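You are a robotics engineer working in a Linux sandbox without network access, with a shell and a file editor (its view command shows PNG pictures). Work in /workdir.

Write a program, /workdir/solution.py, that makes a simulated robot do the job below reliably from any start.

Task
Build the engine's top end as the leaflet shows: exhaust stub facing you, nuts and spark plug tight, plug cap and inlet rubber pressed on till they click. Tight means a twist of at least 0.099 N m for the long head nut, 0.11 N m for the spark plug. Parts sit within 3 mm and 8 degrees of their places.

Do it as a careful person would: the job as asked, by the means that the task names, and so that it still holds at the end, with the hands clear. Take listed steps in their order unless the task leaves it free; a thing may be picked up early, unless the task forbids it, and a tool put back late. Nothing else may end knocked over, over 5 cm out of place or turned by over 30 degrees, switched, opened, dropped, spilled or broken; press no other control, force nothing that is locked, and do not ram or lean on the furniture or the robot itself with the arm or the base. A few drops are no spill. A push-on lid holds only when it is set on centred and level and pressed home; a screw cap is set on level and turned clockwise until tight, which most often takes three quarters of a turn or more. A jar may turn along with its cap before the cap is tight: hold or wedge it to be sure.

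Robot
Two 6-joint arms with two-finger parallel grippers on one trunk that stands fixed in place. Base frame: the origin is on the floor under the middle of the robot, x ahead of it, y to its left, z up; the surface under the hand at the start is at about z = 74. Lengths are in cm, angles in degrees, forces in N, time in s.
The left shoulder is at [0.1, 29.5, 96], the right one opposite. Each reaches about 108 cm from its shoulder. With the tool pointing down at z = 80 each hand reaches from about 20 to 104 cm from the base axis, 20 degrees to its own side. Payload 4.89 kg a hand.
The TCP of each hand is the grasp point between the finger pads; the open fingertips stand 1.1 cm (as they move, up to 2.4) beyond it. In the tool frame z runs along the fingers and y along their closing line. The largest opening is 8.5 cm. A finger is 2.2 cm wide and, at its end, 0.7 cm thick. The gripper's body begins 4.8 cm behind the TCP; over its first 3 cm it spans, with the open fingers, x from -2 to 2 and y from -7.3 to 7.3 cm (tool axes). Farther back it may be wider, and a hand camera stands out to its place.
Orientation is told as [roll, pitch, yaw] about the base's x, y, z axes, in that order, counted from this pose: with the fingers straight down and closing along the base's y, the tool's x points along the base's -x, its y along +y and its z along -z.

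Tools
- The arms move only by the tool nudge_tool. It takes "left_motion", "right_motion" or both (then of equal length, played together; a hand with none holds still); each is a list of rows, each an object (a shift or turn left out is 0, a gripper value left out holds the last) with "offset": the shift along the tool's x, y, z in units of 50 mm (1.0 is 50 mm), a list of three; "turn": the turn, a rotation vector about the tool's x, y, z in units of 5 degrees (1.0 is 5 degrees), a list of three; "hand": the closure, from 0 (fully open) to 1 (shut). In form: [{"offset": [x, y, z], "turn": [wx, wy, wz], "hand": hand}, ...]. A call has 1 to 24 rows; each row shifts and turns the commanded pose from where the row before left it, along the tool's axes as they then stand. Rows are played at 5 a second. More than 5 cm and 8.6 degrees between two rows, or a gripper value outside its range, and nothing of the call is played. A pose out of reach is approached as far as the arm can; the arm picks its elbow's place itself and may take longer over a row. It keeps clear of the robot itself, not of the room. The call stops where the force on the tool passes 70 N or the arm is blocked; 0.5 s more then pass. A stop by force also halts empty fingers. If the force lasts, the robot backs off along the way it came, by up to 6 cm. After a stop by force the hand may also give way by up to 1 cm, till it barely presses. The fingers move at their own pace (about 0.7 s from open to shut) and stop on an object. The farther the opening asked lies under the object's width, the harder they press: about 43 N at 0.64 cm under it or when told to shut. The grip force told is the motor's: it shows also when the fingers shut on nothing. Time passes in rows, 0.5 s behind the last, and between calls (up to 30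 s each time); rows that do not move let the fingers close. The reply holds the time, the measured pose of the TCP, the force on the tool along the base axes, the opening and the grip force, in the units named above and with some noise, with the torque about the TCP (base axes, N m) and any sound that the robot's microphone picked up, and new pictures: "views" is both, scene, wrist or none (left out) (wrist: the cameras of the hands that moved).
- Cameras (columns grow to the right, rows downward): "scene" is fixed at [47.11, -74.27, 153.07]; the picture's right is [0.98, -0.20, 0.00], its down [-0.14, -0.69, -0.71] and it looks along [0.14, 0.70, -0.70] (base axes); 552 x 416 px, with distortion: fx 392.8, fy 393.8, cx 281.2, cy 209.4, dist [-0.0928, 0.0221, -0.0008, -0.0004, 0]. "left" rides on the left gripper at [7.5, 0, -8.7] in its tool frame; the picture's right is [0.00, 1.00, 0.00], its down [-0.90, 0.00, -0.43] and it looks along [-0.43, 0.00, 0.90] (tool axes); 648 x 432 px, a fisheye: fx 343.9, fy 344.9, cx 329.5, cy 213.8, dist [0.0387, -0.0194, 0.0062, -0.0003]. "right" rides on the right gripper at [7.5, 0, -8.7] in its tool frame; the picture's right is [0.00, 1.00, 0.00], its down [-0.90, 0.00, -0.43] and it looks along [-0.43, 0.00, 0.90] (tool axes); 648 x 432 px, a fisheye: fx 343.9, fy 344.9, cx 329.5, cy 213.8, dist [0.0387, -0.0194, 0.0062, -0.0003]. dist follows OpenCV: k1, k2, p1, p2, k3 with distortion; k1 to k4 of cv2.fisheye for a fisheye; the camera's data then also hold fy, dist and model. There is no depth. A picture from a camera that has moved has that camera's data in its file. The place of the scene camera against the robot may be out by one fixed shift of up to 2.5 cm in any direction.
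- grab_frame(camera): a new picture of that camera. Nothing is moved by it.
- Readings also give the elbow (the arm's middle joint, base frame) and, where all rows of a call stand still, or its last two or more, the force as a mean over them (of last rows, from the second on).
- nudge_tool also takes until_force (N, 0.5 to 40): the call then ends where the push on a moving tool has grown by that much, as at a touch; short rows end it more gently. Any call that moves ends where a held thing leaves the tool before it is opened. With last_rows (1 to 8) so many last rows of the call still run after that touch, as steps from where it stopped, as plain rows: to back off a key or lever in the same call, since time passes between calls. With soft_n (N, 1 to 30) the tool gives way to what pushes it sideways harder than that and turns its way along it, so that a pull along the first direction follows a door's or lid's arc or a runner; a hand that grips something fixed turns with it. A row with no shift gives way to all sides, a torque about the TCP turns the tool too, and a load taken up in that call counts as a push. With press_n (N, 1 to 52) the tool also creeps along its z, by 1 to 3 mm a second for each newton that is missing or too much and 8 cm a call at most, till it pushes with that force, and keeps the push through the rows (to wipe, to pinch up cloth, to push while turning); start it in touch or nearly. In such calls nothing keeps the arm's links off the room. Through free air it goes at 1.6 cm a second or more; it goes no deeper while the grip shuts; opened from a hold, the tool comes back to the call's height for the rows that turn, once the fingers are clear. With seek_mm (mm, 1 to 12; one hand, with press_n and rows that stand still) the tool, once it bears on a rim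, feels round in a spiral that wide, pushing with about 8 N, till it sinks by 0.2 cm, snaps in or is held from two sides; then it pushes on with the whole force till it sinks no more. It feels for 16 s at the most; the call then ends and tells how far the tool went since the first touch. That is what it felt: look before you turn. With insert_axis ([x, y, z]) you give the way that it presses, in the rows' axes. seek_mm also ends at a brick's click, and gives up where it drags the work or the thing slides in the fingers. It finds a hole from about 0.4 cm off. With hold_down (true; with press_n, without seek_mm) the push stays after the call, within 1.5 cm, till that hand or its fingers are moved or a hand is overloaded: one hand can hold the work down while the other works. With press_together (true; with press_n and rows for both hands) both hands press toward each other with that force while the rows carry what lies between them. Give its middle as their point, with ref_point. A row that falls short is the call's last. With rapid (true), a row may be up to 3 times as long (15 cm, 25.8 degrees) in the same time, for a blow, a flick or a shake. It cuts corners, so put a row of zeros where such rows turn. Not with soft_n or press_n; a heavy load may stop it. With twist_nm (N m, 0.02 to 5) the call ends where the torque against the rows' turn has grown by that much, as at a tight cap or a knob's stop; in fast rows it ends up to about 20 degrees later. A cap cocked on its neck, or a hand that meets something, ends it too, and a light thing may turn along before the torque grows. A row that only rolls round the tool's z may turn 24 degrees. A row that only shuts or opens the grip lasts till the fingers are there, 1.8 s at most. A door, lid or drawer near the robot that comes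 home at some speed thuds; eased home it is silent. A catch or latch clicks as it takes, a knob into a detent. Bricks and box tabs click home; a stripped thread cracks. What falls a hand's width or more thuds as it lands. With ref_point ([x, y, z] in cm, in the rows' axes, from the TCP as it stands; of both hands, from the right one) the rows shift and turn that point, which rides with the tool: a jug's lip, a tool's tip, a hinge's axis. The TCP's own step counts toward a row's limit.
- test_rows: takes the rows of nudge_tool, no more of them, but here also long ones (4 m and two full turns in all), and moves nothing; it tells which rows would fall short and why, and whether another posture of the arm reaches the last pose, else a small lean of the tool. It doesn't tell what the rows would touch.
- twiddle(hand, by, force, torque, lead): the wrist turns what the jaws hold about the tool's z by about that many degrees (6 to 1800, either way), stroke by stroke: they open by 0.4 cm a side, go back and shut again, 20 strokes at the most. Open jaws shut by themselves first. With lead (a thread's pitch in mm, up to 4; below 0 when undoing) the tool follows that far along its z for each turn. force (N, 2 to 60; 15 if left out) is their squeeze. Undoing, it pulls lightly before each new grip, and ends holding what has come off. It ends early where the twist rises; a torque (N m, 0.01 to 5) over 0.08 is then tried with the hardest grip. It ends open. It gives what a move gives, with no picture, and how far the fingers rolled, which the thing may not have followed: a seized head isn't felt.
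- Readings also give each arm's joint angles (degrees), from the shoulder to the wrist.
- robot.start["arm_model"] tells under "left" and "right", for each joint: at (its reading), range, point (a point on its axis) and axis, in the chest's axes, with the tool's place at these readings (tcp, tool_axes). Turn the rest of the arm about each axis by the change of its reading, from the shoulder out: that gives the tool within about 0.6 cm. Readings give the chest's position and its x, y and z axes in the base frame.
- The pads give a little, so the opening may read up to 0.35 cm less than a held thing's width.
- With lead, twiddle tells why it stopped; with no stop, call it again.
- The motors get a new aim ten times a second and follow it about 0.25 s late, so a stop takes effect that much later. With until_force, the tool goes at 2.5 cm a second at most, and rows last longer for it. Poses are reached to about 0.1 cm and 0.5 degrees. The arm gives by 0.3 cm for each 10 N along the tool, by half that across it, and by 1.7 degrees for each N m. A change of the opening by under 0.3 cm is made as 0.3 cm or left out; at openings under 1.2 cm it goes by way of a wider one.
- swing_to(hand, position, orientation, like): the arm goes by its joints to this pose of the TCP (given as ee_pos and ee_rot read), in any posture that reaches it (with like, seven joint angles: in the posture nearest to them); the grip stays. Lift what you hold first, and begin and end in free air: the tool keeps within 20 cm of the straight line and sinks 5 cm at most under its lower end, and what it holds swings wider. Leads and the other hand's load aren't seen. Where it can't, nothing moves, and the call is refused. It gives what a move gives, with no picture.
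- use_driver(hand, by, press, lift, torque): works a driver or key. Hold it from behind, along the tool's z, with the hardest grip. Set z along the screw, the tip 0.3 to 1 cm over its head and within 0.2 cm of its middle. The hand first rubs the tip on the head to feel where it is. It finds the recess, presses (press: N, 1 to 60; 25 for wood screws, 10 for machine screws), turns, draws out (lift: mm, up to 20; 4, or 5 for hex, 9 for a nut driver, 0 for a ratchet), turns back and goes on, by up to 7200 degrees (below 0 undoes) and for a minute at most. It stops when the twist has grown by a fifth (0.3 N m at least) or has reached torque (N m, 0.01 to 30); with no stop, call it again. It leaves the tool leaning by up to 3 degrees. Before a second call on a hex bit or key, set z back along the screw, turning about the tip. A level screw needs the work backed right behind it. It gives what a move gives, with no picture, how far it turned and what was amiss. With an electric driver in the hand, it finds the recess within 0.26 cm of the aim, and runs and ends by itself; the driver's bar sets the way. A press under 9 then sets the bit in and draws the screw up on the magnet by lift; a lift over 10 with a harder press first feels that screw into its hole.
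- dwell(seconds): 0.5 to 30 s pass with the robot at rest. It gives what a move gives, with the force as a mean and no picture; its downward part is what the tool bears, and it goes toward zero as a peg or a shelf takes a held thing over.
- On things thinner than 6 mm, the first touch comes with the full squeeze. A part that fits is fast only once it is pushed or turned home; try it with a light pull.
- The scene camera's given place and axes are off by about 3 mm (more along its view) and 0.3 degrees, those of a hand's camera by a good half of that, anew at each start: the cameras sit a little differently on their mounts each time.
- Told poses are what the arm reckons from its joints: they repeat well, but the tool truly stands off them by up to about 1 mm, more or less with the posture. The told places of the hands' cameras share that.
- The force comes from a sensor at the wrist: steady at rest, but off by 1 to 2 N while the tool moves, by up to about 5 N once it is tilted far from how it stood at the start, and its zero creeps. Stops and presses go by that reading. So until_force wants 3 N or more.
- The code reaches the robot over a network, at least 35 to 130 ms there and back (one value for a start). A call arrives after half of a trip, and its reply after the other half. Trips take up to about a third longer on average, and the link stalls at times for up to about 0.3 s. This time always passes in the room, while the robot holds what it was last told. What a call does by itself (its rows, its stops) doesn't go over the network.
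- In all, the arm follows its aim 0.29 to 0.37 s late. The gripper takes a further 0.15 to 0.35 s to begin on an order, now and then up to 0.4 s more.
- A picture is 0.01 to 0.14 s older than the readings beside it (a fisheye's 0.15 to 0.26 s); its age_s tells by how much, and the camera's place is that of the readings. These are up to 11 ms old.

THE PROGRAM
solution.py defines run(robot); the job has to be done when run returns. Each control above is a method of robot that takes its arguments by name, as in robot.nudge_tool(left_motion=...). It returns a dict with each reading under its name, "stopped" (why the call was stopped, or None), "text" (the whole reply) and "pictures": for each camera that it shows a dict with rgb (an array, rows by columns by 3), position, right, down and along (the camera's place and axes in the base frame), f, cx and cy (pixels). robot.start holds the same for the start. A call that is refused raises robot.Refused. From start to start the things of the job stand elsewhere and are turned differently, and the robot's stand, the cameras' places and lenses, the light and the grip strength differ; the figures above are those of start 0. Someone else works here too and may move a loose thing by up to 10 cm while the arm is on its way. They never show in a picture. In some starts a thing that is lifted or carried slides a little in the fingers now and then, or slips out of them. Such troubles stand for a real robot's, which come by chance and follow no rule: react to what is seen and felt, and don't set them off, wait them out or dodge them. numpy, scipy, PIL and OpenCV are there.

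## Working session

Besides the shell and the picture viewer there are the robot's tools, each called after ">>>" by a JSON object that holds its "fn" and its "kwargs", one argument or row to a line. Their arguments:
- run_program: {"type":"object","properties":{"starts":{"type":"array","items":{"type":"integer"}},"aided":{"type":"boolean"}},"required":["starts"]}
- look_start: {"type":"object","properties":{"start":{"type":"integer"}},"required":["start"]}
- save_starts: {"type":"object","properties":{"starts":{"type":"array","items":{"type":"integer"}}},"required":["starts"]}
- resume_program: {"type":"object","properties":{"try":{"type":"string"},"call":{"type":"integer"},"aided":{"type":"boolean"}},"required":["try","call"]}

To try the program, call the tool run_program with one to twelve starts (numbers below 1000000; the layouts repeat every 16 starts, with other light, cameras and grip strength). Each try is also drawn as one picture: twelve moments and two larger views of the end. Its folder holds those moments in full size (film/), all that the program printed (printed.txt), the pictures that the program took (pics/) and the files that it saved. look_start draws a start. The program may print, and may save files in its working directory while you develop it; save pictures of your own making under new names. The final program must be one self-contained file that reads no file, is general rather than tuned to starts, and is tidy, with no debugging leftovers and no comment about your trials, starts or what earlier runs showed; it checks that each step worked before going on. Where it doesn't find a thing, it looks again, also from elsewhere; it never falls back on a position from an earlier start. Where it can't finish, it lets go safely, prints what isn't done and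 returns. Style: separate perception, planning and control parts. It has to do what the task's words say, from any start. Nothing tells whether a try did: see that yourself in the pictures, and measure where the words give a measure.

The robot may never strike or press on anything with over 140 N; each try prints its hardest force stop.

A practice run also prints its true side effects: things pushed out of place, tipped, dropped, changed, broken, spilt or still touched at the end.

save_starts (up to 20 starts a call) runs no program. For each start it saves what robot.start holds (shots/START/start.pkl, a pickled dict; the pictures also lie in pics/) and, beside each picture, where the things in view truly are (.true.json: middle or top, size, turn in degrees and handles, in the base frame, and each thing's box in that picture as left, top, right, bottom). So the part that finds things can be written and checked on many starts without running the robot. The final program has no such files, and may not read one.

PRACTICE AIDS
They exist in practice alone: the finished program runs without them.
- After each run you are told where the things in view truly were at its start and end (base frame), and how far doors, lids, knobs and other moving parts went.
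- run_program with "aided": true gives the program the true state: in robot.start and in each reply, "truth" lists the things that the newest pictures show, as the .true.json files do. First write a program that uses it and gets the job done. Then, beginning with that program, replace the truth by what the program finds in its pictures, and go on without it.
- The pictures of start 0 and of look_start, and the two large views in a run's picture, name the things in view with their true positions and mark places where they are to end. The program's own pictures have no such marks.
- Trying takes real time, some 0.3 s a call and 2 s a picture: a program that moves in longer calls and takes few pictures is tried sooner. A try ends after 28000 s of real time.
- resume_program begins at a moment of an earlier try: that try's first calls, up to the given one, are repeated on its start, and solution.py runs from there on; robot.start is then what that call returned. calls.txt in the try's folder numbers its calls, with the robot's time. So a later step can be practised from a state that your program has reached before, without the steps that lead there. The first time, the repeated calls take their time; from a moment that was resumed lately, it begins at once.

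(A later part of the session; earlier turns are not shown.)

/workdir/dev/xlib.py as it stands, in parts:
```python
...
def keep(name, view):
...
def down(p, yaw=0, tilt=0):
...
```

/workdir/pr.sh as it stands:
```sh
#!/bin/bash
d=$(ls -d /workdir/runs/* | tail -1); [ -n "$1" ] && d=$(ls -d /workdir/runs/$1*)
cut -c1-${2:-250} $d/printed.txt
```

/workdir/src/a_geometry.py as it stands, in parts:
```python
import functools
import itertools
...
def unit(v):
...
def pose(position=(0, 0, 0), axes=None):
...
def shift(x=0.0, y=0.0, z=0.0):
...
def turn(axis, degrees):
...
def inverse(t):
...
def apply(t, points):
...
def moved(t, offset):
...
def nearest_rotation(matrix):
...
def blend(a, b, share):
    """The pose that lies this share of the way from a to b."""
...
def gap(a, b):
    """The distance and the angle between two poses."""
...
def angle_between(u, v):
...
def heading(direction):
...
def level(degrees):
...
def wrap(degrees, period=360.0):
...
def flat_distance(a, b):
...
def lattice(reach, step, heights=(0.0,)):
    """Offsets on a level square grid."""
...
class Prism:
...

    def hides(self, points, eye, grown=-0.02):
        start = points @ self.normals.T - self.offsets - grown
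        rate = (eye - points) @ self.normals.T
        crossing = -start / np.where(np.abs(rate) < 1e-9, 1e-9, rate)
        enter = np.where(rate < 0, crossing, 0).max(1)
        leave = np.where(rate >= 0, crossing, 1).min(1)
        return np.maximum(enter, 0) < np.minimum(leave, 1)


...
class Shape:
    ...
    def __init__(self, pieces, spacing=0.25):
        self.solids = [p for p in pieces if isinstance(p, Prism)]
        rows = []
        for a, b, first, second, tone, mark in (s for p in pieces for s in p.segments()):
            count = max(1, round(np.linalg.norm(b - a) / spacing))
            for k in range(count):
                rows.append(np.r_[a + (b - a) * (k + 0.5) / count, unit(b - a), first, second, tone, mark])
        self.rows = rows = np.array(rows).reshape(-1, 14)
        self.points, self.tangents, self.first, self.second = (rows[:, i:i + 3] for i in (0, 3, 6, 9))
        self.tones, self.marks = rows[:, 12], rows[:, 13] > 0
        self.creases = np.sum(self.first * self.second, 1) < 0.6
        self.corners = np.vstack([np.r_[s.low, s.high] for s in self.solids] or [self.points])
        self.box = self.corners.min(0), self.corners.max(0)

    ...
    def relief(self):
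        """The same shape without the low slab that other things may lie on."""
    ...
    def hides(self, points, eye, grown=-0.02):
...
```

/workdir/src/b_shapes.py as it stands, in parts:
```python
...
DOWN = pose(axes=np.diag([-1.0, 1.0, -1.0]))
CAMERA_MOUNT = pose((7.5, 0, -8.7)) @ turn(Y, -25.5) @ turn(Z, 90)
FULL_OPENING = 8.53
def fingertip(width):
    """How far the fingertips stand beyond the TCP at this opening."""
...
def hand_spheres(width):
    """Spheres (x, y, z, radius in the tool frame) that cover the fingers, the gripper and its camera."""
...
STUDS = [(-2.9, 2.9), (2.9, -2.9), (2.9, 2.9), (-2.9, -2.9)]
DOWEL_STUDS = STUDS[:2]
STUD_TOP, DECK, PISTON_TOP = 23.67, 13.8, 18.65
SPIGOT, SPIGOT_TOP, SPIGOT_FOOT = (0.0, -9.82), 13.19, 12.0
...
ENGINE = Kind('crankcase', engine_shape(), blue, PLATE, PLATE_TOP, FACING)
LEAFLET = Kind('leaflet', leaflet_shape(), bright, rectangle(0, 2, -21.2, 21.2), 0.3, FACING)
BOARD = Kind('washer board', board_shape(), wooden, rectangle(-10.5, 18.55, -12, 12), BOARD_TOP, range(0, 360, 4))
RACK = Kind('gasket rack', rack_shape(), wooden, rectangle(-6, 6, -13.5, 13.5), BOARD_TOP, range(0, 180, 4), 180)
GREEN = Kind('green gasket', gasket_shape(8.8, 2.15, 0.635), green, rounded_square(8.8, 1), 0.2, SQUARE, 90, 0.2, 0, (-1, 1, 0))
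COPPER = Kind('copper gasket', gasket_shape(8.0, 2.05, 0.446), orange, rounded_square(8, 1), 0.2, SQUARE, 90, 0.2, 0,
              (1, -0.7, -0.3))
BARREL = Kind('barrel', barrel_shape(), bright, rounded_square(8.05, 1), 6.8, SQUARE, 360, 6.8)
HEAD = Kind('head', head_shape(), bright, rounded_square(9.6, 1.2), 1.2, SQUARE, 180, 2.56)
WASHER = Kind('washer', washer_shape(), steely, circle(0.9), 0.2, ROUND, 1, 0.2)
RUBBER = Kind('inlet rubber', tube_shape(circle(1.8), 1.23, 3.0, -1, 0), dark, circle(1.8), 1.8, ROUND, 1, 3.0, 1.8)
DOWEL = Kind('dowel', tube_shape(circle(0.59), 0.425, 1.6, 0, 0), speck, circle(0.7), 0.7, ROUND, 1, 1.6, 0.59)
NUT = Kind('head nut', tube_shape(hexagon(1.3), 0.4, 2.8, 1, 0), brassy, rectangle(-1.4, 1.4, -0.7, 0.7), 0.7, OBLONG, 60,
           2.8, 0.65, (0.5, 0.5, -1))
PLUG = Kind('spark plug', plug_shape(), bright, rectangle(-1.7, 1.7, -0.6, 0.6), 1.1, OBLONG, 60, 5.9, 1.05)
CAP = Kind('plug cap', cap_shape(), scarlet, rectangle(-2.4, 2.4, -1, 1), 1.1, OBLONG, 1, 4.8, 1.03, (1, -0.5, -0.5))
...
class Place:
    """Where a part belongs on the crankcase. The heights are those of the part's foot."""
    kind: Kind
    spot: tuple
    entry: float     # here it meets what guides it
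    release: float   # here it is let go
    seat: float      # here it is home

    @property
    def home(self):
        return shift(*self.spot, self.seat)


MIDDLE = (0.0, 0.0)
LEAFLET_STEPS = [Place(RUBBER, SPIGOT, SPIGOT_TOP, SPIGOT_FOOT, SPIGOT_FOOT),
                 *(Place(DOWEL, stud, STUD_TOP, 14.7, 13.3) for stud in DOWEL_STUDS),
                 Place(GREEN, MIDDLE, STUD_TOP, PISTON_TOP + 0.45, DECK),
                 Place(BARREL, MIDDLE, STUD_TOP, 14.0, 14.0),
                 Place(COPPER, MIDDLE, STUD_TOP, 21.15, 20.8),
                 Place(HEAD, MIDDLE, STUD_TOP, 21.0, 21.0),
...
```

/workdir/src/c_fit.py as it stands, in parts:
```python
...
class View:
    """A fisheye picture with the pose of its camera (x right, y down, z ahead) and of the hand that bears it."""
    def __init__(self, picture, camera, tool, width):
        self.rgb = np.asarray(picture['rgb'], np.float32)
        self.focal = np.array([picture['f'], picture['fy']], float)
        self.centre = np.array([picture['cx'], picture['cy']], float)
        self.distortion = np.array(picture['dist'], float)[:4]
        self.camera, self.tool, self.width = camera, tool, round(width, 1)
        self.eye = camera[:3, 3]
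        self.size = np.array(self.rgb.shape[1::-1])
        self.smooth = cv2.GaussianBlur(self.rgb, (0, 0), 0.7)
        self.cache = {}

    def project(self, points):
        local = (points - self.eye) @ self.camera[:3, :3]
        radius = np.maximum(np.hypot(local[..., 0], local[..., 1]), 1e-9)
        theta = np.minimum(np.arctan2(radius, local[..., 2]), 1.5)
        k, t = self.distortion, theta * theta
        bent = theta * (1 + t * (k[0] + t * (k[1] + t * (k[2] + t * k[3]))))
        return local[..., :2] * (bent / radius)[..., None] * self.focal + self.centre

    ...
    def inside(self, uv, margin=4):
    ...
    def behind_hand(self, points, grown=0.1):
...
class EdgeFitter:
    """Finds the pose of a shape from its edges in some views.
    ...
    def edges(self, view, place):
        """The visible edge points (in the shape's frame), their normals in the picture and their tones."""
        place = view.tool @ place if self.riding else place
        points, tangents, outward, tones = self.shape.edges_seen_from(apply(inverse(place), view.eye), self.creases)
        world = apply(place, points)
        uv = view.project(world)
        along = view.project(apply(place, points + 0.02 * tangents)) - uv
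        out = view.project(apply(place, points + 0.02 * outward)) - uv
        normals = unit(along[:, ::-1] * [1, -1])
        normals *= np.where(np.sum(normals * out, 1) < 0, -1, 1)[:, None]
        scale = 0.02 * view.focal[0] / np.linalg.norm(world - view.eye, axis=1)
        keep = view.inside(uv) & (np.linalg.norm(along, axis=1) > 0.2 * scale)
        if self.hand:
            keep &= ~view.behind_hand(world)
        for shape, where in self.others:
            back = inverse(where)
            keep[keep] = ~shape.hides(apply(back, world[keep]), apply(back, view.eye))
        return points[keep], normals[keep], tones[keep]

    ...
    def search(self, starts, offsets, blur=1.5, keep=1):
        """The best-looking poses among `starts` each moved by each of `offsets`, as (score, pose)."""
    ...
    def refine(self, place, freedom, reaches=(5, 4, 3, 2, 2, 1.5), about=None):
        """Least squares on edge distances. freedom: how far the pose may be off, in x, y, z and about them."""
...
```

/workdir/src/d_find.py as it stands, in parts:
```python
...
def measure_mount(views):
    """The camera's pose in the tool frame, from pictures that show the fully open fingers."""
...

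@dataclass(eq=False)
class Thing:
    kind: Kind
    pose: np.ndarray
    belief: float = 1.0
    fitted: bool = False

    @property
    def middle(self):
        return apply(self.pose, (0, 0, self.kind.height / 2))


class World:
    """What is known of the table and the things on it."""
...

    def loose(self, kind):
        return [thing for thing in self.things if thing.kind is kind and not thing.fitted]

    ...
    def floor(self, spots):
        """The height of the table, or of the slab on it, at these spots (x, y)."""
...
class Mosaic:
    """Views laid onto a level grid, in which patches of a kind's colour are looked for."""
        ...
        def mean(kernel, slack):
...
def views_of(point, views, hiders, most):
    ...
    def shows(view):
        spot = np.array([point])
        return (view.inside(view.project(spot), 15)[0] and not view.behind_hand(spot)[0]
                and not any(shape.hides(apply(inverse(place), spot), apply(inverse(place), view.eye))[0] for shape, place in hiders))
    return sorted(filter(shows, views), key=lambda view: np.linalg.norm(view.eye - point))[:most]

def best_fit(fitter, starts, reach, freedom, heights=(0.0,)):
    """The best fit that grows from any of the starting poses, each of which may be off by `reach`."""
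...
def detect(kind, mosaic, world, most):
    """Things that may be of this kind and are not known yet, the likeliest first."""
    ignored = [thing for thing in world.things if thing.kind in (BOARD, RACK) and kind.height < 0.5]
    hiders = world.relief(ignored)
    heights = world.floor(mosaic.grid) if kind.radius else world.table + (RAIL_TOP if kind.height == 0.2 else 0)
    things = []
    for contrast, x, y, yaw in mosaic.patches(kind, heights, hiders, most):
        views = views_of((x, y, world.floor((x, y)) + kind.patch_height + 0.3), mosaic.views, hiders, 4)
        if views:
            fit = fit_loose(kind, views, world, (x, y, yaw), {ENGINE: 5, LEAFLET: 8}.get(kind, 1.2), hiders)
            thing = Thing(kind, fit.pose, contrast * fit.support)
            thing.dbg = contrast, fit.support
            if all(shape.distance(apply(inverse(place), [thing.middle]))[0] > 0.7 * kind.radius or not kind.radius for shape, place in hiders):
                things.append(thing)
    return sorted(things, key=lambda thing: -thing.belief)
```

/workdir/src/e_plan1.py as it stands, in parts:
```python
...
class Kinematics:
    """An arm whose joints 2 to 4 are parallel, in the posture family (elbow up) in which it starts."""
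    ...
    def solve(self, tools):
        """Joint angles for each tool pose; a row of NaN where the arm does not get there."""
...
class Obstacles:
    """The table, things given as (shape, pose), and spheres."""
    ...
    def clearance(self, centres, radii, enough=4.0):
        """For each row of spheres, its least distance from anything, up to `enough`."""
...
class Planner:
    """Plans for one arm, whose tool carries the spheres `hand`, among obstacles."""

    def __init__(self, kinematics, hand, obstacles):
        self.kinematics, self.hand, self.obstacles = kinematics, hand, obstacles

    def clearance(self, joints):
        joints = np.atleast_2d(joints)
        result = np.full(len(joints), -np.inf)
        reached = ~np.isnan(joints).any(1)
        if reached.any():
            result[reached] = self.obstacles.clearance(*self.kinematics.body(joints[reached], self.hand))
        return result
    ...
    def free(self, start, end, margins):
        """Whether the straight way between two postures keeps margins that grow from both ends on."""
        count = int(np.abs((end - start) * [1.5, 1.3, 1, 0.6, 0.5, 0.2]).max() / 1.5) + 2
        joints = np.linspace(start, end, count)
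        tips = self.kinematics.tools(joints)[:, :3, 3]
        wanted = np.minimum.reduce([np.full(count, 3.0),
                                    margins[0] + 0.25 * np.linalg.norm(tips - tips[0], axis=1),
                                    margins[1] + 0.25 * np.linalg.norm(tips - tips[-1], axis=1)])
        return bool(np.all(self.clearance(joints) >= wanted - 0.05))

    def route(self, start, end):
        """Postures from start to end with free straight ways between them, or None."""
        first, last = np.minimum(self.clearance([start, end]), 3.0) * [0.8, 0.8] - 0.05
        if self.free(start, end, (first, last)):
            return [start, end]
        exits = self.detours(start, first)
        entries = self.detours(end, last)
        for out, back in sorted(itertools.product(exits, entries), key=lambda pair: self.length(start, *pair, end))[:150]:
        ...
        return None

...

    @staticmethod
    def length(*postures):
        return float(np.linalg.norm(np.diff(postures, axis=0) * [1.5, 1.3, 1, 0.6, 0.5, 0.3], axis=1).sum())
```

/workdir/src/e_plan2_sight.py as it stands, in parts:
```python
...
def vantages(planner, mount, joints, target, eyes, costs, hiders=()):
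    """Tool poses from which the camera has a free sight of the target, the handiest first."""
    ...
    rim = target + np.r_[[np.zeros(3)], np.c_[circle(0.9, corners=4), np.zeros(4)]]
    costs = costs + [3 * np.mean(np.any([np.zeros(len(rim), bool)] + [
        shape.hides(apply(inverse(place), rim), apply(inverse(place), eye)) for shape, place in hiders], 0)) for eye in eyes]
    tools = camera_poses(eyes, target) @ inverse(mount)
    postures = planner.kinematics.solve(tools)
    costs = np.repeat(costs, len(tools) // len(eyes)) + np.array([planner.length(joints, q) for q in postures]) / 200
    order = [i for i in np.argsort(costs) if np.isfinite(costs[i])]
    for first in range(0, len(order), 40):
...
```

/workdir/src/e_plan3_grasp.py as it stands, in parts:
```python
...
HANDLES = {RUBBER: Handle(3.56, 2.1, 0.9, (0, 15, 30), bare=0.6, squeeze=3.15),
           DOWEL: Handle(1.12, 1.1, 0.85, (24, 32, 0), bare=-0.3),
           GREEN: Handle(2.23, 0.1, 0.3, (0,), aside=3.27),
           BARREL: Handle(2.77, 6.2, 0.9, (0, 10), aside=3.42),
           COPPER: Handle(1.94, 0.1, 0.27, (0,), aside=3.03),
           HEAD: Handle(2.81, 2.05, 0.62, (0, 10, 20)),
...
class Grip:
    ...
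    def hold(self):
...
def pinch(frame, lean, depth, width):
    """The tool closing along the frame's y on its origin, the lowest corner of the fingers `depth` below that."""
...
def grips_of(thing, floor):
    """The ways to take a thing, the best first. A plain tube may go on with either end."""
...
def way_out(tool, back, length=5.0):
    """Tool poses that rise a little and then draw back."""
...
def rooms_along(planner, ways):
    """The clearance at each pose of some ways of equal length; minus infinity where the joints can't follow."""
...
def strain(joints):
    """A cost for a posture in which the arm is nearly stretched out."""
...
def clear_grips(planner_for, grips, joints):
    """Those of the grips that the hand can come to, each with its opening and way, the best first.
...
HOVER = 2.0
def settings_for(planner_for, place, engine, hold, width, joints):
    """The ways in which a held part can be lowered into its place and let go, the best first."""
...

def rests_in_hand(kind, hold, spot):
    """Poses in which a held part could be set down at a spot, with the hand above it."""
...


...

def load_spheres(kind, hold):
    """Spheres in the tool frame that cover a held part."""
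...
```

```bash
cd /workdir && ./pr.sh 015 130 | sed -n 6,45p; ./pr.sh 014 420 | grep -A1 -e twiddle -e seek | head -20; ./pr.sh 007 200 | sed -n '41,75p' | grep -v '^ *\[' | cut -c1-150
```

```text
 [ 0.     0.     0.     1.   ]] 1.0
down t836.5 [ 65.92   0.14 100.5 ] w2.45 F [-1.6 -0.3  1.8] T [ 0.05 -0.09  0.04] g 0.0 
0.02016
grip t839.7 [ 65.92   0.17 100.51] w1.48 F [-1.4  1.3  1.9] T [-0.12 -0.12  0.01] g 43.0 
8 tq -0.074 [-0.6  4.   1.7] w 1.48 lag 0.3 
16 tq 0.016 [-1.4  2.3  3.1] w 1.44 lag 0.1 
24 tq 0.065 [-2.6  4.   0.3] w 1.37 lag -0.3 
32 tq -0.158 [-3.5  3.6  0.6] w 1.3 lag 0.1 
40 tq -0.179 [-3.1  4.1 -0.1] w 1.3 lag -0.0 
48 tq -0.139 [-3.6  3.6 -0.4] w 1.3 lag 0.2 
56 tq -0.091 [-2.3  3.2  0.9] w 1.3 lag 0.1 
64 tq -0.081 [-2.5  3.5  0.9] w 1.3 lag 0.2 
56 tq -0.013 [-0.3  3.9  2.3] w 1.3 lag -0.2 
48 tq -0.015 [-4.2  4.3  1.8] w 1.3 lag -0.2 
40 tq 0.063 [-2.7  3.9  2.1] w 1.3 lag -0.4 
32 tq 0.107 [-5.1  1.8  2.5] w 1.3 lag -0.3 
24 tq 0.222 [-4.4  3.1  2.9] w 1.33 lag -0.5 
16 tq 0.258 [-2.2  3.3  1.3] w 1.33 lag -0.2 
8 tq 0.409 [-3.5  3.4  2.2] w 1.37 lag -0.3 
4 tq 0.387 [-4.3  2.3  2.2] w 1.4 lag -0.1 
0 tq 0.234 [-3.1  3.2  2.9] w 1.44 lag 0.2 
-4 tq 0.343 [-2.6  5.7  2.6] w 1.44 lag -0.1 
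-8 tq 0.276 [-3.6  3.8  2.8] w 1.48 lag -0.0 
-12 tq 0.266 [-1.2  5.2  1. ] w 1.48 lag 0.2 
-16 tq 0.244 [-3.   5.8  1.9] w 1.48 lag 0.1 
-20 tq 0.224 [-2.   6.   1.4] w 1.48 lag 0.1 
-24 tq 0.198 [-0.1  6.2  1.6] w 1.48 lag 0.1 
-28 tq 0.140 [-0.5  6.8  1.5] w 1.48 lag 0.2 
-32 tq 0.093 [0.2 5.9 2.1] w 1.44 lag 0.2 
-36 tq 0.058 [-0.5  5.7  0.6] w 1.44 lag 0.4 
-40 tq -0.013 [0.7 5.3 2.1] w 1.4 lag 0.1 
-44 tq -0.065 [3.1 6.1 1.7] w 1.37 lag 0.4 
-48 tq 0.053 [2.1 5.6 2.4] w 1.33 lag 0.0 
[ -inf  -inf -3.26 -3.52 -3.26 -3.35  -inf  -inf  -inf  -inf -4.15 -5.18  -inf  -inf -1.64 -1.25 -4.15 -5.47  -inf  -inf -1.64 -1.
  -inf  -inf -0.56 -0.57 -4.38 -6.24  -inf  -inf -0.56 -0.56  -inf  -inf]
[[-0.5    0.    -0.866  1.863]
 [ 0.     1.     0.     0.   ]
 [ 0.866  0.    -0.5    5.073]
 [ 0.     0.     0.     1.   ]]
seek t640.0 [ 64.49   0.18 100.27] w1.48 F [-2.4 -1.1  1.9] T [ 0.14 -0.21  0.19] g 43.1 the right tool went since the first touch: [0.3, 0.17, -0.53] | stopped in row 4 (right hand): it sank and bears again, or is held from two sides; the commanded pose is now the measured one
[-2.589 -2.767 23.218]
--
twiddle t709.6 [ 66.51   0.19 101.25] w2.27 F [ 0.1 -0.5  0.6] T [0.05 0.01 0.02] g 0.1 fingers rolled: 720.0 | strokes: 6
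[-0.3  0.7  0.5] ['stopped', 'text', 'time', 'chest position', 'chest axes', 'fingers rolled', 'strokes', 'pictures']
twiddle t762.3 [ 66.56   0.18 101.03] w2.27 F [0.9 0.2 0.9] T [-0.03  0.12  0.  ] g 0.0 fingers rolled: 720.0 | strokes: 6
[-0.7  1.2  0.4] ['stopped', 'text', 'time', 'chest position', 'chest axes', 'fingers rolled', 'strokes', 'pictures']
twiddle t821.6 [ 66.57   0.2  100.76] w2.27 F [ 0.2  0.4 -0.3] T [-0.06  0.03  0.  ] g 0.0 fingers rolled: 671.0 | strokes: 7 | stopped: the twist at the wrist rose to the torque asked for
[-0.5  1.8  6.4] ['stopped', 'text', 'time', 'chest position', 'chest axes', 'fingers rolled', 'strokes', 'pictures']
press30 t65.2 [69.43 -6.81 88.4 ] w3.56 F [-3.5 -0.6 31.5] T [ 0.    0.54 -0.07] g 19.8 right joints allow a turn about the tool's z of: [240.0, -100.
   bottom z 10.907663273824369
press45 t67.7 [69.44 -6.81 88.39] w3.56 F [-5.8 -1.9 43.6] T [-0.03  0.8  -0.04] g 19.7 right joints allow a turn about the tool's z of: [240.0, -100.
   bottom z 10.897499591072958
open t71.4 [69.44 -6.81 88.4 ] w5.47 F [ 0.8 -0.4  0.7] T [0.04 0.11 0.01] g 0.0 right joints allow a turn about the tool's z of: [240.0, -100.0]
  fit inlet rubber [69.472 -6.904 85.963] yaw 0.02 z [-0.    -0.003  1.   ] sup 0.37 308 moved [ 0.047 -0.154  0.458]
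  fit dowel [ 45.873 -21.656  73.995] yaw -0.03 z [-0. -0.  1.] sup 0.79 112 moved [-0.027  0.044 -0.005]
down t93.1 [ 45.9  -21.66  77.18] w3.02 F [ 0.  -0.2 -0.3] T [ 0.03 -0.01  0.02] g 0.1 right joints allow a turn about the tool's z of: [160.0, -180.0
grip t95.1 [ 45.88 -21.74  77.17] w1.12 F [ 0.1 -0.3 -0.6] T [0.05 0.02 0.03] g 21.9 right joints allow a turn about the tool's z of: [160.0, -180.0]
  fit dowel [-0.037  0.002  3.176] yaw 180.00 z [ 0.013 -0.001 -1.   ] sup 0.79 62 moved [-0.044 -0.088  0.007]
  fit crankcase [69.35   3.093 74.022] yaw -0.10 z [ 0.002 -0.001  1.   ] sup 0.73 773 moved [-0.1    0.193  0.022]
  fit dowel [-0.051 -0.     3.184] yaw 180.00 z [ 0.036 -0.002 -0.999] sup 0.77 60 moved [-0.014 -0.002  0.008]
above t113.3 [ 66.6    5.99 101.22] w1.12 F [ 0.3 -1.1  0. ] T [0.14 0.05 0.  ] g 21.1 
in t116.9 [66.56  5.95 99.1 ] w1.12 F [-0.1  0.   1.3] T [-0.03  0.    0.01] g 21.1 right joints allow a turn about the tool's z of: [100.0, -240.0]
   bottom z 21.916211731166115
in t119.5 [66.55  5.95 99.05] w1.12 F [1.  0.2 0.4] T [-0.05  0.15  0.01] g 21.4 right joints allow a turn about the tool's z of: [100.0, -240.0] | st
   bottom z 21.866331847458483
open t121.1 [66.55  5.95 99.08] w2.45 F [1.2 0.1 0.1] T [-0.04  0.18  0.02] g 0.0 right joints allow a turn about the tool's z of: [100.0, -240.0] | h
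  fit dowel [ 78.335 -27.022  74.891] yaw -0.03 z [-0.  0.  1.] sup 0.88 112 moved [ 0.035  0.078 -0.009]
down t143.6 [ 77.46 -27.05  78.04] w3.10 F [-1.8 -0.5  1.3] T [ 0.06 -0.13  0.07] g 0.1 right joints allow a turn about the tool's z of: [170.0, -170.
grip t145.2 [ 77.46 -27.06  78.02] w1.12 F [-2.  -0.5  1.3] T [ 0.06 -0.15  0.07] g 21.9 right joints allow a turn about the tool's z of: [170.0, -170
  fit dowel [ 0.35  -0.002  3.216] yaw -179.59 z [-0.381  0.004 -0.924] sup 0.69 61 moved [-0.013 -0.018 -0.004]
  fit crankcase [69.426  3.053 74.052] yaw 0.03 z [-0.  0.  1.] sup 0.70 656 moved [-0.024  0.153  0.052]
  fit dowel [ 0.366 -0.001  3.221] yaw -179.59 z [-0.391  0.004 -0.921] sup 0.81 62 moved [0.015 0.    0.004]
above t164.2 [ 72.24  -0.74 101.07] w1.12 F [ 0.5 -0.4 -0.3] T [0.09 0.09 0.02] g 20.9 
in t167.6 [72.38 -0.7  99.1 ] w1.12 F [1.1 2.7 0.6] T [0.06 0.16 0.06] g 21.0 right joints allow a turn about the tool's z of: [250.0, -100.0]
   bottom z 21.98776004297082
in t170.8 [72.39 -0.68 97.13] w1.12 F [ 0.8 -0.3  0.2] T [0.12 0.17 0.05] g 21.1 right joints allow a turn about the tool's z of: [250.0, -100.0]
   bottom z 20.016184422194243
open t172.2 [72.39 -0.68 97.13] w2.45 F [ 1.  -0.7  0.3] T [0.11 0.14 0.05] g 0.1 right joints allow a turn about the tool's z of: [250.0, -100.0]
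```

```bash
cd /workdir && python3 - <<'EOF'
import re
def sub(path, old, new, count=1):
    s=open(path).read()
    assert old in s, (path, old)
    open(path,'w').write(s.replace(old,new,count))

# geometry
sub('src/a_geometry.py', "        self.rows = rows = np.array(rows).reshape(-1, 14)\n", "        rows = np.array(rows).reshape(-1, 14)\n")
s=open('src/a_geometry.py').read()
s+='''

def hidden_by(placed, points, eye):
    """Which of the points these (shape, pose) pairs hide from `eye`."""
    hidden = np.zeros(len(points), bool)
    for shape, place in placed:
        back = inverse(place)
        hidden[~hidden] = shape.hides(apply(back, points[~hidden]), apply(back, eye))
    return hidden


class Assembly:
    """Some (shape, pose) pairs that are seen as one shape."""

    def __init__(self, placed):
        self.placed = placed

    def edges_seen_from(self, eye, creases=True):
        edges = []
        for shape, place in self.placed:
            points, tangents, outward, tones = shape.edges_seen_from(apply(inverse(place), eye), creases)
            points = apply(place, points)
            shown = ~hidden_by([other for other in self.placed if other[0] is not shape], points, eye)
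            edges.append((points[shown], tangents[shown] @ place[:3, :3].T, outward[shown] @ place[:3, :3].T, tones[shown]))
        return [np.concatenate(column) for column in zip(*edges)]
'''
s=s.replace('''    def hides(self, points, eye, grown=-0.02):
        hidden = np.zeros(len(points), bool)
        for solid in self.solids:
            hidden |= solid.hides(points, eye, grown)
        return hidden
''','''    def hides(self, points, eye, grown=-0.02):
        hidden = np.zeros(len(points), bool)
        middle, size = (self.box[0] + self.box[1]) / 2, np.linalg.norm(self.box[1] - self.box[0]) / 2
        near = np.linalg.norm(np.cross(unit(points - eye), middle - eye), axis=1) < size + 0.2
        if near.any():
            hidden[near] = np.any([solid.hides(points[near], eye, grown) for solid in self.solids] or [hidden[near]], 0)
        return hidden
''')
open('src/a_geometry.py','w').write(s)

sub('src/c_fit.py', '''        for shape, where in self.others:
            back = inverse(where)
            keep[keep] = ~shape.hides(apply(back, world[keep]), apply(back, view.eye))
''','''        keep[keep] = ~hidden_by(self.others, world[keep], view.eye)
''')
sub('src/d_find.py', '''        return (view.inside(view.project(spot), 15)[0] and not view.behind_hand(spot)[0]
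                and not any(shape.hides(apply(inverse(place), spot), apply(inverse(place), view.eye))[0] for shape, place in hiders))
''','''        return view.inside(view.project(spot), 15)[0] and not view.behind_hand(spot)[0] and not hidden_by(hiders, spot, view.eye)[0]
''')
sub('src/d_find.py', '''            thing = Thing(kind, fit.pose, contrast * fit.support)
            thing.dbg = contrast, fit.support
''','''            thing = Thing(kind, fit.pose, contrast, fit.support)
''')
sub('src/d_find.py', '''    belief: float = 1.0
    fitted: bool = False

''','''    contrast: float = 1.0  # how its colour stands out
    support: float = 1.0   # the share of its edges that were seen
    fitted: bool = False

    @property
    def belief(self):
        return self.contrast * self.support

    @property
    def small(self):
        """Whether it is light enough to give way to a finger."""
        return not self.fitted and (self.kind.radius > 0 or self.kind is WASHER)

''')
sub('src/d_find.py', '''    def loose(self, kind):''','''    @property
    def engine(self):
        return self.loose(ENGINE)[0].pose

    def loose(self, kind):''')
s=open('src/d_find.py').read()
s+='''

def fit_again(thing, view, world):
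    """The fit of a known thing that is seen from a new place, near where it was."""
    fitter = EdgeFitter(thing.kind.shape, [view], thing.kind.tint, world.relief([thing]))
    return best_fit(fitter, [thing.pose], 0.4, (0.2, 0.2, 0.005, 0.1, 0.1, 1))


def fit_held(kind, view, hold):
    """The fit of a held part in the tool frame: near `hold`, unless the picture shows that it has slid."""
    fitter = EdgeFitter(kind.shape, [view], kind.tint, riding=True)
    holds = [hold @ turn(Z, a) for a in ((0, 15, 30, 45) if kind.period == 60 else (0,))]
    steady = max((fitter.refine(place, (0.15, 0.03, 0.01, 0.5, 1, 0.5), (3, 2, 2, 1.5)) for place in holds),
                 key=lambda fit: fit.support)
    pads = shift(z=fingertip(view.width) - 0.5)
    starts = [pads @ turn(Y, a) @ inverse(pads) @ steady.pose for a in range(-24, 25, 6)]
    rough = fitter.search(starts, lattice(1.2, 0.1)[:, [0, 2, 1]], 1.0, keep=3)
    slid = max((fitter.refine(place, (0.3, 0.03, 0.3, 0.5, 5, 0.5)) for _, place in rough), key=lambda fit: fit.support)
    return slid if slid.support > steady.support + 0.12 else steady


def fit_engine(views, world, hiders=()):
    """The fit of the crankcase with the barrel and the head as far as they are on."""
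    body = [thing for thing in world.things if thing.kind is ENGINE or thing.fitted and thing.kind in (BARREL, HEAD)]
    shape = Assembly([(thing.kind.shape, inverse(world.engine) @ thing.pose) for thing in body])
    fitter = EdgeFitter(shape, views, others=world.placed(body) + list(hiders))
    return best_fit(fitter, [world.engine], 0.5, (0.3, 0.3, 0.01, 0.02, 0.02, 0.3))


def fit_on_engine(place, frame, views, world):
    """The fit, in the crankcase's frame, of a part that sits anywhere on its guide; `frame` is its pose at height 0."""
    engine = fit_engine(views, world, [(place.kind.shape, world.engine @ moved(frame, place.seat * Z))]).pose
    others = [(shape, engine @ inverse(world.engine) @ where) for shape, where in world.placed()]
    fitter = EdgeFitter(place.kind.shape, views, place.kind.tint, others)
    starts = [engine @ moved(frame, height * Z) @ turn(Z, a) for a in ((0, 20, 40) if place.kind.period == 60 else (0,))
              for height in np.arange(place.seat, place.entry + 0.3, 0.25)]
    rough = fitter.search(starts, lattice(0.1, 0.1), 1.0, keep=3)
    fit = max((fitter.refine(start, (0.1, 0.1, 0.2, 3, 3, 3), (3, 2, 2, 1.5)) for _, start in rough), key=lambda fit: fit.support)
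    return replace(fit, pose=inverse(engine) @ fit.pose)
'''
open('src/d_find.py','w').write(s)

sub('src/e_plan1.py', "        first, last = np.minimum(self.clearance([start, end]), 3.0) * [0.8, 0.8] - 0.05\n",
"        rooms = np.minimum(self.clearance([start, end]), 3.0)\n        first, last = rooms - 0.2 * np.abs(rooms) - 0.05\n")
sub('src/e_plan2_sight.py', '''    costs = costs + [3 * np.mean(np.any([np.zeros(len(rim), bool)] + [
        shape.hides(apply(inverse(place), rim), apply(inverse(place), eye)) for shape, place in hiders], 0)) for eye in eyes]
''','''    costs = costs + [3 * np.mean(hidden_by(hiders, rim, eye)) for eye in eyes]
''')
sub('src/e_plan2_sight.py', "np.array([planner.length(joints, q) for q in postures]) / 200", "np.linalg.norm((postures - joints) * Planner.WEIGHTS, axis=1) / 200")
sub('src/e_plan1.py', '''    """Plans for one arm, whose tool carries the spheres `hand`, among obstacles."""
''','''    """Plans for one arm, whose tool carries the spheres `hand`, among obstacles."""

    WEIGHTS = np.array([1.5, 1.3, 1, 0.6, 0.5, 0.3])
''')
sub('src/e_plan1.py', "(end - start) * [1.5, 1.3, 1, 0.6, 0.5, 0.2]", "(end - start) * self.WEIGHTS")
sub('src/e_plan1.py', '''    @staticmethod
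    def length(*postures):
        return float(np.linalg.norm(np.diff(postures, axis=0) * [1.5, 1.3, 1, 0.6, 0.5, 0.3], axis=1).sum())''','''    @classmethod
    def length(cls, *postures):
        return float(np.linalg.norm(np.diff(postures, axis=0) * cls.WEIGHTS, axis=1).sum())''')
s=open('src/e_plan2_sight.py').read()
s+='''

def close_eyes(target, distance, taken):
    """Places for the camera round a target, with their costs; those far from the views already taken are cheap."""
    eyes, costs = [], []
    for farther, slant, bearing in itertools.product((0, 4, 9), (12, 25, 38, 50), range(0, 360, 30)):
        way = apply(turn(level(bearing), slant), Z)
        apart = min((angle_between(way, view.eye - target) for view in taken), default=90)
        eyes.append(target + (distance + farther) * way)
        costs.append(farther / 10 + abs(slant - 25) / 50 + max(0, 38 - apart) / 12)
    return eyes, costs
'''
open('src/e_plan2_sight.py','w').write(s)

sub('src/e_plan3_grasp.py','''def rests_in_hand(''','''def direct_grips(planner_for, grips, place, engine, joints):
    """Those of the clear grips in which the part can go straight to its place, the best first."""
    costs, found = {}, []
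    for grip in grips:
        alike = tuple(np.round(grip.hold[:3, 0 if place.kind.period == 360 else 2:], 1).flat)
        if grip.direct and alike not in costs:
            settings = settings_for(planner_for, place, engine, grip.hold, grip.width, joints)
            costs[alike] = settings[0].cost if settings else None
        if grip.direct and costs[alike] is not None:
            found.append(replace(grip, cost=grip.cost + costs[alike]))
    return sorted(found, key=lambda grip: grip.cost)


def free_spots(world, near, size):
    """Spots on the bare table, among the things and clear of them, the nearest first."""
    hull = cv2.convexHull(np.array([thing.middle[:2] for thing in world.things], np.float32))
    spots = np.r_[near[:2], world.table] + lattice(45, 3)
    spots = spots[[cv2.pointPolygonTest(hull, (float(x), float(y)), True) > -2 for x, y, _ in spots]]
    room = np.min([shape.distance(apply(inverse(place), spots + height * Z)) - 0.3 * height
                   for shape, place in world.placed() for height in (0.5, 4, 8)], 0) - size
    costs = np.linalg.norm(spots - near, axis=1) / 30 + np.maximum(6 - room, 0)
    return [spots[i] for i in np.argsort(costs) if room[i] > 1.5]


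def rests_in_hand(''')
EOF
cat > src/f_control.py <<'EOF'


# ======================================================================================
# Control: the link to the robot, one arm with its gripper and camera, and both arms
# ======================================================================================

class Setback(Exception):
    """A step did not go as it was meant to."""


class Link:
    """Calls the robot and keeps its newest readings."""

    def __init__(self, robot):
        self.robot, self.readings = robot, dict(robot.start)

    def call(self, name, **arguments):
        try:
            reply = getattr(self.robot, name)(**arguments)
        except self.robot.Refused as refusal:
            raise Setback(f'{name} was refused: {refusal}') from None
        self.readings.update(reply)
        return reply


@dataclass
class Load:
    kind: Kind
    hold: np.ndarray  # the part's pose in the tool frame
    width: float


class Arm:
    ROWS = 24

    def __init__(self, link, side):
        self.link, self.side = link, side
        start = link.readings
        chest = pose(start['chest position'], np.array(start['chest axes']).T)
        self.kinematics = Kinematics(start['arm_model'][side], chest)
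        shoulder = self.kinematics.points[0]
        self.parked = self.kinematics.solve(pose(shoulder * [1, 1.1, 1] + (38, 0, 16)) @ DOWN)[0]
        self.mount = CAMERA_MOUNT
        self.aim = self.tool
        self.load = None

    def reading(self, name):
        return np.array(self.link.readings[f'{self.side}_{name}'], float)

    @property
    def tool(self):
        spin = Rotation.from_euler('xyz', self.reading('ee_rot'), degrees=True).as_matrix()
        return pose(self.reading('ee_pos'), spin) @ DOWN

    @property
    def joints(self):
        return self.reading('joint angles')[self.kinematics.real]

    @property
    def width(self):
        return float(self.reading('width'))

    @property
    def force(self):
        return self.reading('contact_force')

    def grips(self, width):
        """Whether the jaws bear on something about this wide."""
        return abs(self.width - width) < 0.33 + 0.04 * width and self.reading('grasp_force') > 2

    @staticmethod
    def closure(width):
        return float(np.interp(width, [0, 0.83, 1.73, 2.52, 4.25, 6.44, 8.53], [1, 0.9, 0.8, 0.7, 0.5, 0.25, 0]))

    def rows(self, tools):
        rows, last = [], self.aim
        for tool in tools:
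            step = inverse(last) @ tool
            spin = Rotation.from_matrix(step[:3, :3]).as_rotvec(degrees=True)
            rows.append({'offset': (step[:3, 3] / 5).tolist(), 'turn': (spin / 5).tolist()})
            last = tool
        return rows

    def play(self, rows, **options):
        """Plays rows until they are through or the robot stops; gives the last reply."""
        reply = None
        for first in range(0, len(rows), self.ROWS):
            batch = rows[first:first + self.ROWS]
            reply = self.link.call('nudge_tool', **{f'{self.side}_motion': batch}, **options)
            for row in batch:
                spin = Rotation.from_rotvec(5 * np.array(row.get('turn', (0, 0, 0))), degrees=True).as_matrix()
                self.aim = self.aim @ pose(5 * np.array(row.get('offset', (0, 0, 0))), spin)
            if reply['stopped'] or 'press_n' in options:
                self.aim = self.tool
                break
        return reply

    def trim(self):
        """Draws the reckoned aim toward the measured pose; for a tool that is at rest in free air."""
        distance, angle = gap(self.aim, self.tool)
        self.aim = blend(self.aim, self.tool, 1.0 if distance > 0.2 or angle > 1 else 0.35)

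    @staticmethod
    def steps(start, target, step, spin=7.5):
        distance, angle = gap(start, target)
        count = max(1, math.ceil(distance / step), math.ceil(angle / spin))
        return [blend(start, target, (k + 1) / count) for k in range(count)]

    def slide(self, *targets, step=1.5, **options):
        """Goes straight from pose to pose; gives the reply."""
        tools = [self.aim]
        for target in targets:
            tools += self.steps(tools[-1], target, step)
        return self.play(self.rows(tools[1:]), **options)

    def settle(self, target, within=0.05, tries=3):
        """Comes down onto a pose, anew if the joints, which stick a little, leave the tool beside it."""
        self.slide(target)
        for _ in range(tries):
            self.trim()
            if flat_distance(self.tool[:3, 3], target[:3, 3]) < within and gap(self.tool, target)[0] < 0.12:
                break
            self.slide(moved(target, 0.4 * Z), target)

    def follow(self, route, target, width=None):
        """Goes through the postures of a route and on to the pose `target`; jaws close first, or open last."""
        tools = [self.aim]
        for start, end in zip(route, route[1:]):
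            fine = self.kinematics.tools(np.linspace(start, end, 60))
            distance, angle = np.sum([gap(a, b) for a, b in zip(fine, fine[1:])], 0)
            count = math.ceil(max(distance / 3.6, angle / 6.5, np.abs(end - start)[:3].max() / 6)) + 1
            shares = np.cumsum(np.r_[0.5, np.ones(count - 1), 0.5]) / count
            for tool in self.kinematics.tools(start + shares[:, None] * (end - start)):
                tools += self.steps(tools[-1], tool, 4.8, 8.4)
        rows = self.rows(tools[1:] + self.steps(tools[-1], target, 4.8, 8.4))
        if width is not None and width < self.width:
            rows[0]['hand'] = self.closure(width)
        elif width is not None:
            rows.append({'hand': self.closure(width)})
        reply = self.play(rows)
        self.trim()
        if reply['stopped'] or gap(self.tool, target)[0] > 1.5:
            raise Setback(f'the {self.side} arm did not get through ({reply["stopped"]})')

    def set_width(self, width):
        return self.play([{'hand': self.closure(width)}, {}])

    def press(self, force, rows=8, **options):
        """Pushes straight down; gives the reply."""
        return self.play([{}] * rows, press_n=force, insert_axis=(self.tool[:3, :3].T @ -Z).tolist(), **options)

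    def wait(self, seconds=0.5):
        return self.link.call('dwell', seconds=seconds)

    def twist(self, point, readings=5):
        """The torque on the tool about the upright through a point, as a mean at rest."""
        total = 0.0
        for _ in range(readings):
            self.wait()
            total += self.reading('wrist_torque')[2] + np.cross((self.tool[:3, 3] - point) / 100, self.force)[2]
        return total / readings

    def look(self):
        """A picture taken at rest."""
        self.wait()
        picture = self.link.call('grab_frame', camera=self.side)['pictures'][self.side]
        axes = nearest_rotation(np.array([picture['right'], picture['down'], picture['along']]).T)
        tool = pose(self.reading('ee_pos'), axes @ CAMERA_MOUNT[:3, :3].T)
        return View(picture, tool @ self.mount, tool, self.width)


class Crew:
    """Moves the two arms among the things on the table: one at a time, while the other is parked."""

    def __init__(self, link, world):
        self.world = world
        self.arms = [Arm(link, side) for side in ('left', 'right')]

    def other(self, arm):
        return self.arms[arm is self.arms[0]]

    def planner(self, arm, widths, things, floor=None, parking=False):
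        other = self.other(arm)
        centres, radii = other.kinematics.body(other.joints if parking else other.parked, hand_spheres(FULL_OPENING)[-4:])
        placed = [(thing.kind.shape, thing.pose) for thing in things]
        return Planner(arm.kinematics, np.vstack([hand_spheres(width) for width in widths]),
                       Obstacles(floor or self.world.table, placed, centres[0], radii + 2))

    def planners(self, arm, without=()):
        """Gives planners for some openings among the large things, or among the small ones."""
        things = [thing for thing in self.world.things if thing not in without]
        return lambda widths, small: self.planner(arm, widths, [thing for thing in things if thing.small == small],
                                                  self.world.table - 10 * small)

    def travel(self, arm, tools, width=None, floor=None, parking=False):
        """Goes to the first of these tool poses to which there is a free way, and gives its index."""
        if not parking:
            self.park(self.other(arm))
        planner = self.planner(arm, [min(arm.width, width or arm.width)], self.world.things, floor, parking)
        if arm.load:
            planner.hand = np.vstack([planner.hand, load_spheres(arm.load.kind, arm.load.hold)])
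        for index, tool in enumerate(itertools.islice(tools, 6)):
            route = planner.route(arm.joints, arm.kinematics.solve(tool)[0])
            if route:
                arm.follow(route, tool, width)
                return index
        raise Setback(f'the {arm.side} arm has no free way')

    def park(self, arm):
        if np.abs(arm.joints - arm.parked).max() > 3:
            self.travel(arm, arm.kinematics.tools(arm.parked), parking=True)
EOF
cat > src/g_scout.py <<'EOF'


# ======================================================================================
# Control: taking the pictures that perception needs
# ======================================================================================

TABLE = 74.0
STOCK = {ENGINE: 1, LEAFLET: 1, BOARD: 1, RACK: 1, BARREL: 1, HEAD: 1, GREEN: 1, COPPER: 1,
         RUBBER: 1, CAP: 1, NUT: 4, PLUG: 1, WASHER: 4, DOWEL: 2}


class Scout:
    """Looks for things with the hand cameras and keeps the world up to date."""

    AREA = (-36, -64), (34, 52)
    OUTLOOKS = {'left': [((-16, 0), (-26, 4)), ((14, 4), (8, 14)), ((6, 26), (0, 30)), ((-16, 26), (-24, 28))],
                'right': [((-16, -16), (-24, -18)), ((14, -10), (8, -20)), ((8, -40), (0, -42)), ((-16, -40), (-24, -42))]}

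    def __init__(self, crew):
        self.crew, self.world = crew, crew.world
        self.guesses, self.blanks = [], []
        self.surveys = 0

    def view_from(self, arm, target, eyes, costs, floor=None):
        planner = self.crew.planner(arm, [FULL_OPENING], self.world.things, floor)
        tools = vantages(planner, arm.mount, arm.joints, target, eyes, costs, self.world.relief())
        self.crew.travel(arm, tools, FULL_OPENING, floor)
        return arm.look()

    def close_views(self, arm, target, distance, taken=()):
        """Two views of a point from different sides."""
        views = []
        for _ in range(2):
            views.append(self.view_from(arm, target, *close_eyes(target, distance, [*taken, *views])))
        return views

    def overviews(self, middle):
        """Views from high up that cover the table round `middle`; each survey takes them from other places."""
        aside = 9 * min(self.surveys, 1) * level(130 * self.surveys)
        offsets = lattice(15, 5, (-3, 0, 4))
        self.surveys += 1
        views = []
        for arm in self.crew.arms:
            for target, eye in self.OUTLOOKS[arm.side]:
                with contextlib.suppress(Setback):
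                    views.append((arm, self.view_from(arm, middle + (*target, 0), middle + (*eye, 40) + aside + offsets,
                                                      np.linalg.norm(offsets, axis=1) / 12, self.world.table + 27.5)))
        return views

    def begin(self):
        """Measures the cameras' seats and finds the crankcase, and then all else."""
        views = [(arm, arm.look()) for arm in self.crew.arms]
        middle = np.r_[np.mean([arm.kinematics.points[0][:2] for arm in self.crew.arms], 0) + (68, 0), self.world.table]
        engines = detect(ENGINE, Mosaic([view for _, view in views], middle[:2] - 33, middle[:2] + 33, self.world.table), self.world, 1)
        if engines and engines[0].belief > 0.05:
            middle = engines[0].pose[:3, 3]
        for _ in range(3):
            views += self.overviews(middle)
            for arm in self.crew.arms:
                own = [view for bearer, view in views if bearer is arm]
                arm.mount = measure_mount([view for view in own if view.width > FULL_OPENING - 0.2] or own)
                for view in own:
                    view.seat(arm.mount)
            self.take_stock([view for _, view in views], middle, STOCK)
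            if self.world.loose(ENGINE):
                return
        raise Setback('the crankcase was not found')

    def take_stock(self, views, middle, kinds):
        """Finds anew the loose things of these kinds; the less likely finds are kept as guesses."""
        world = self.world
        world.things = [thing for thing in world.things if thing.fitted or thing.kind not in kinds]
        self.guesses = [thing for thing in self.guesses if thing.kind not in kinds]
        mosaic = Mosaic(views, *(middle[:2] + self.AREA), world.table)
        for kind in kinds:
            wanted = STOCK[kind] - sum(thing.kind is kind for thing in world.things)
            found = [thing for thing in detect(kind, mosaic, world, wanted + (4 if kind.radius or kind is WASHER else 1))
                     if thing.belief > 0.04 and not self.is_blank(thing)]
            world.things += found[:wanted]
            self.guesses += found[wanted:]

    def is_blank(self, thing):
        return any(kind is thing.kind and flat_distance(spot, thing.middle) < 1.2 for kind, spot in self.blanks)

    def candidates(self, kind):
        """Loose things that may be of this kind, the likeliest first; looks again if none is known."""
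        for _ in range(2):
            guesses = [thing for thing in self.guesses if thing.kind is kind]
            if guesses and not self.world.loose(kind):
                self.guesses.remove(guesses[0])
                self.world.things.append(guesses[0])
            if self.world.loose(kind):
                return sorted(self.world.loose(kind), key=lambda thing: -thing.belief)
            middle = self.world.engine[:3, 3]
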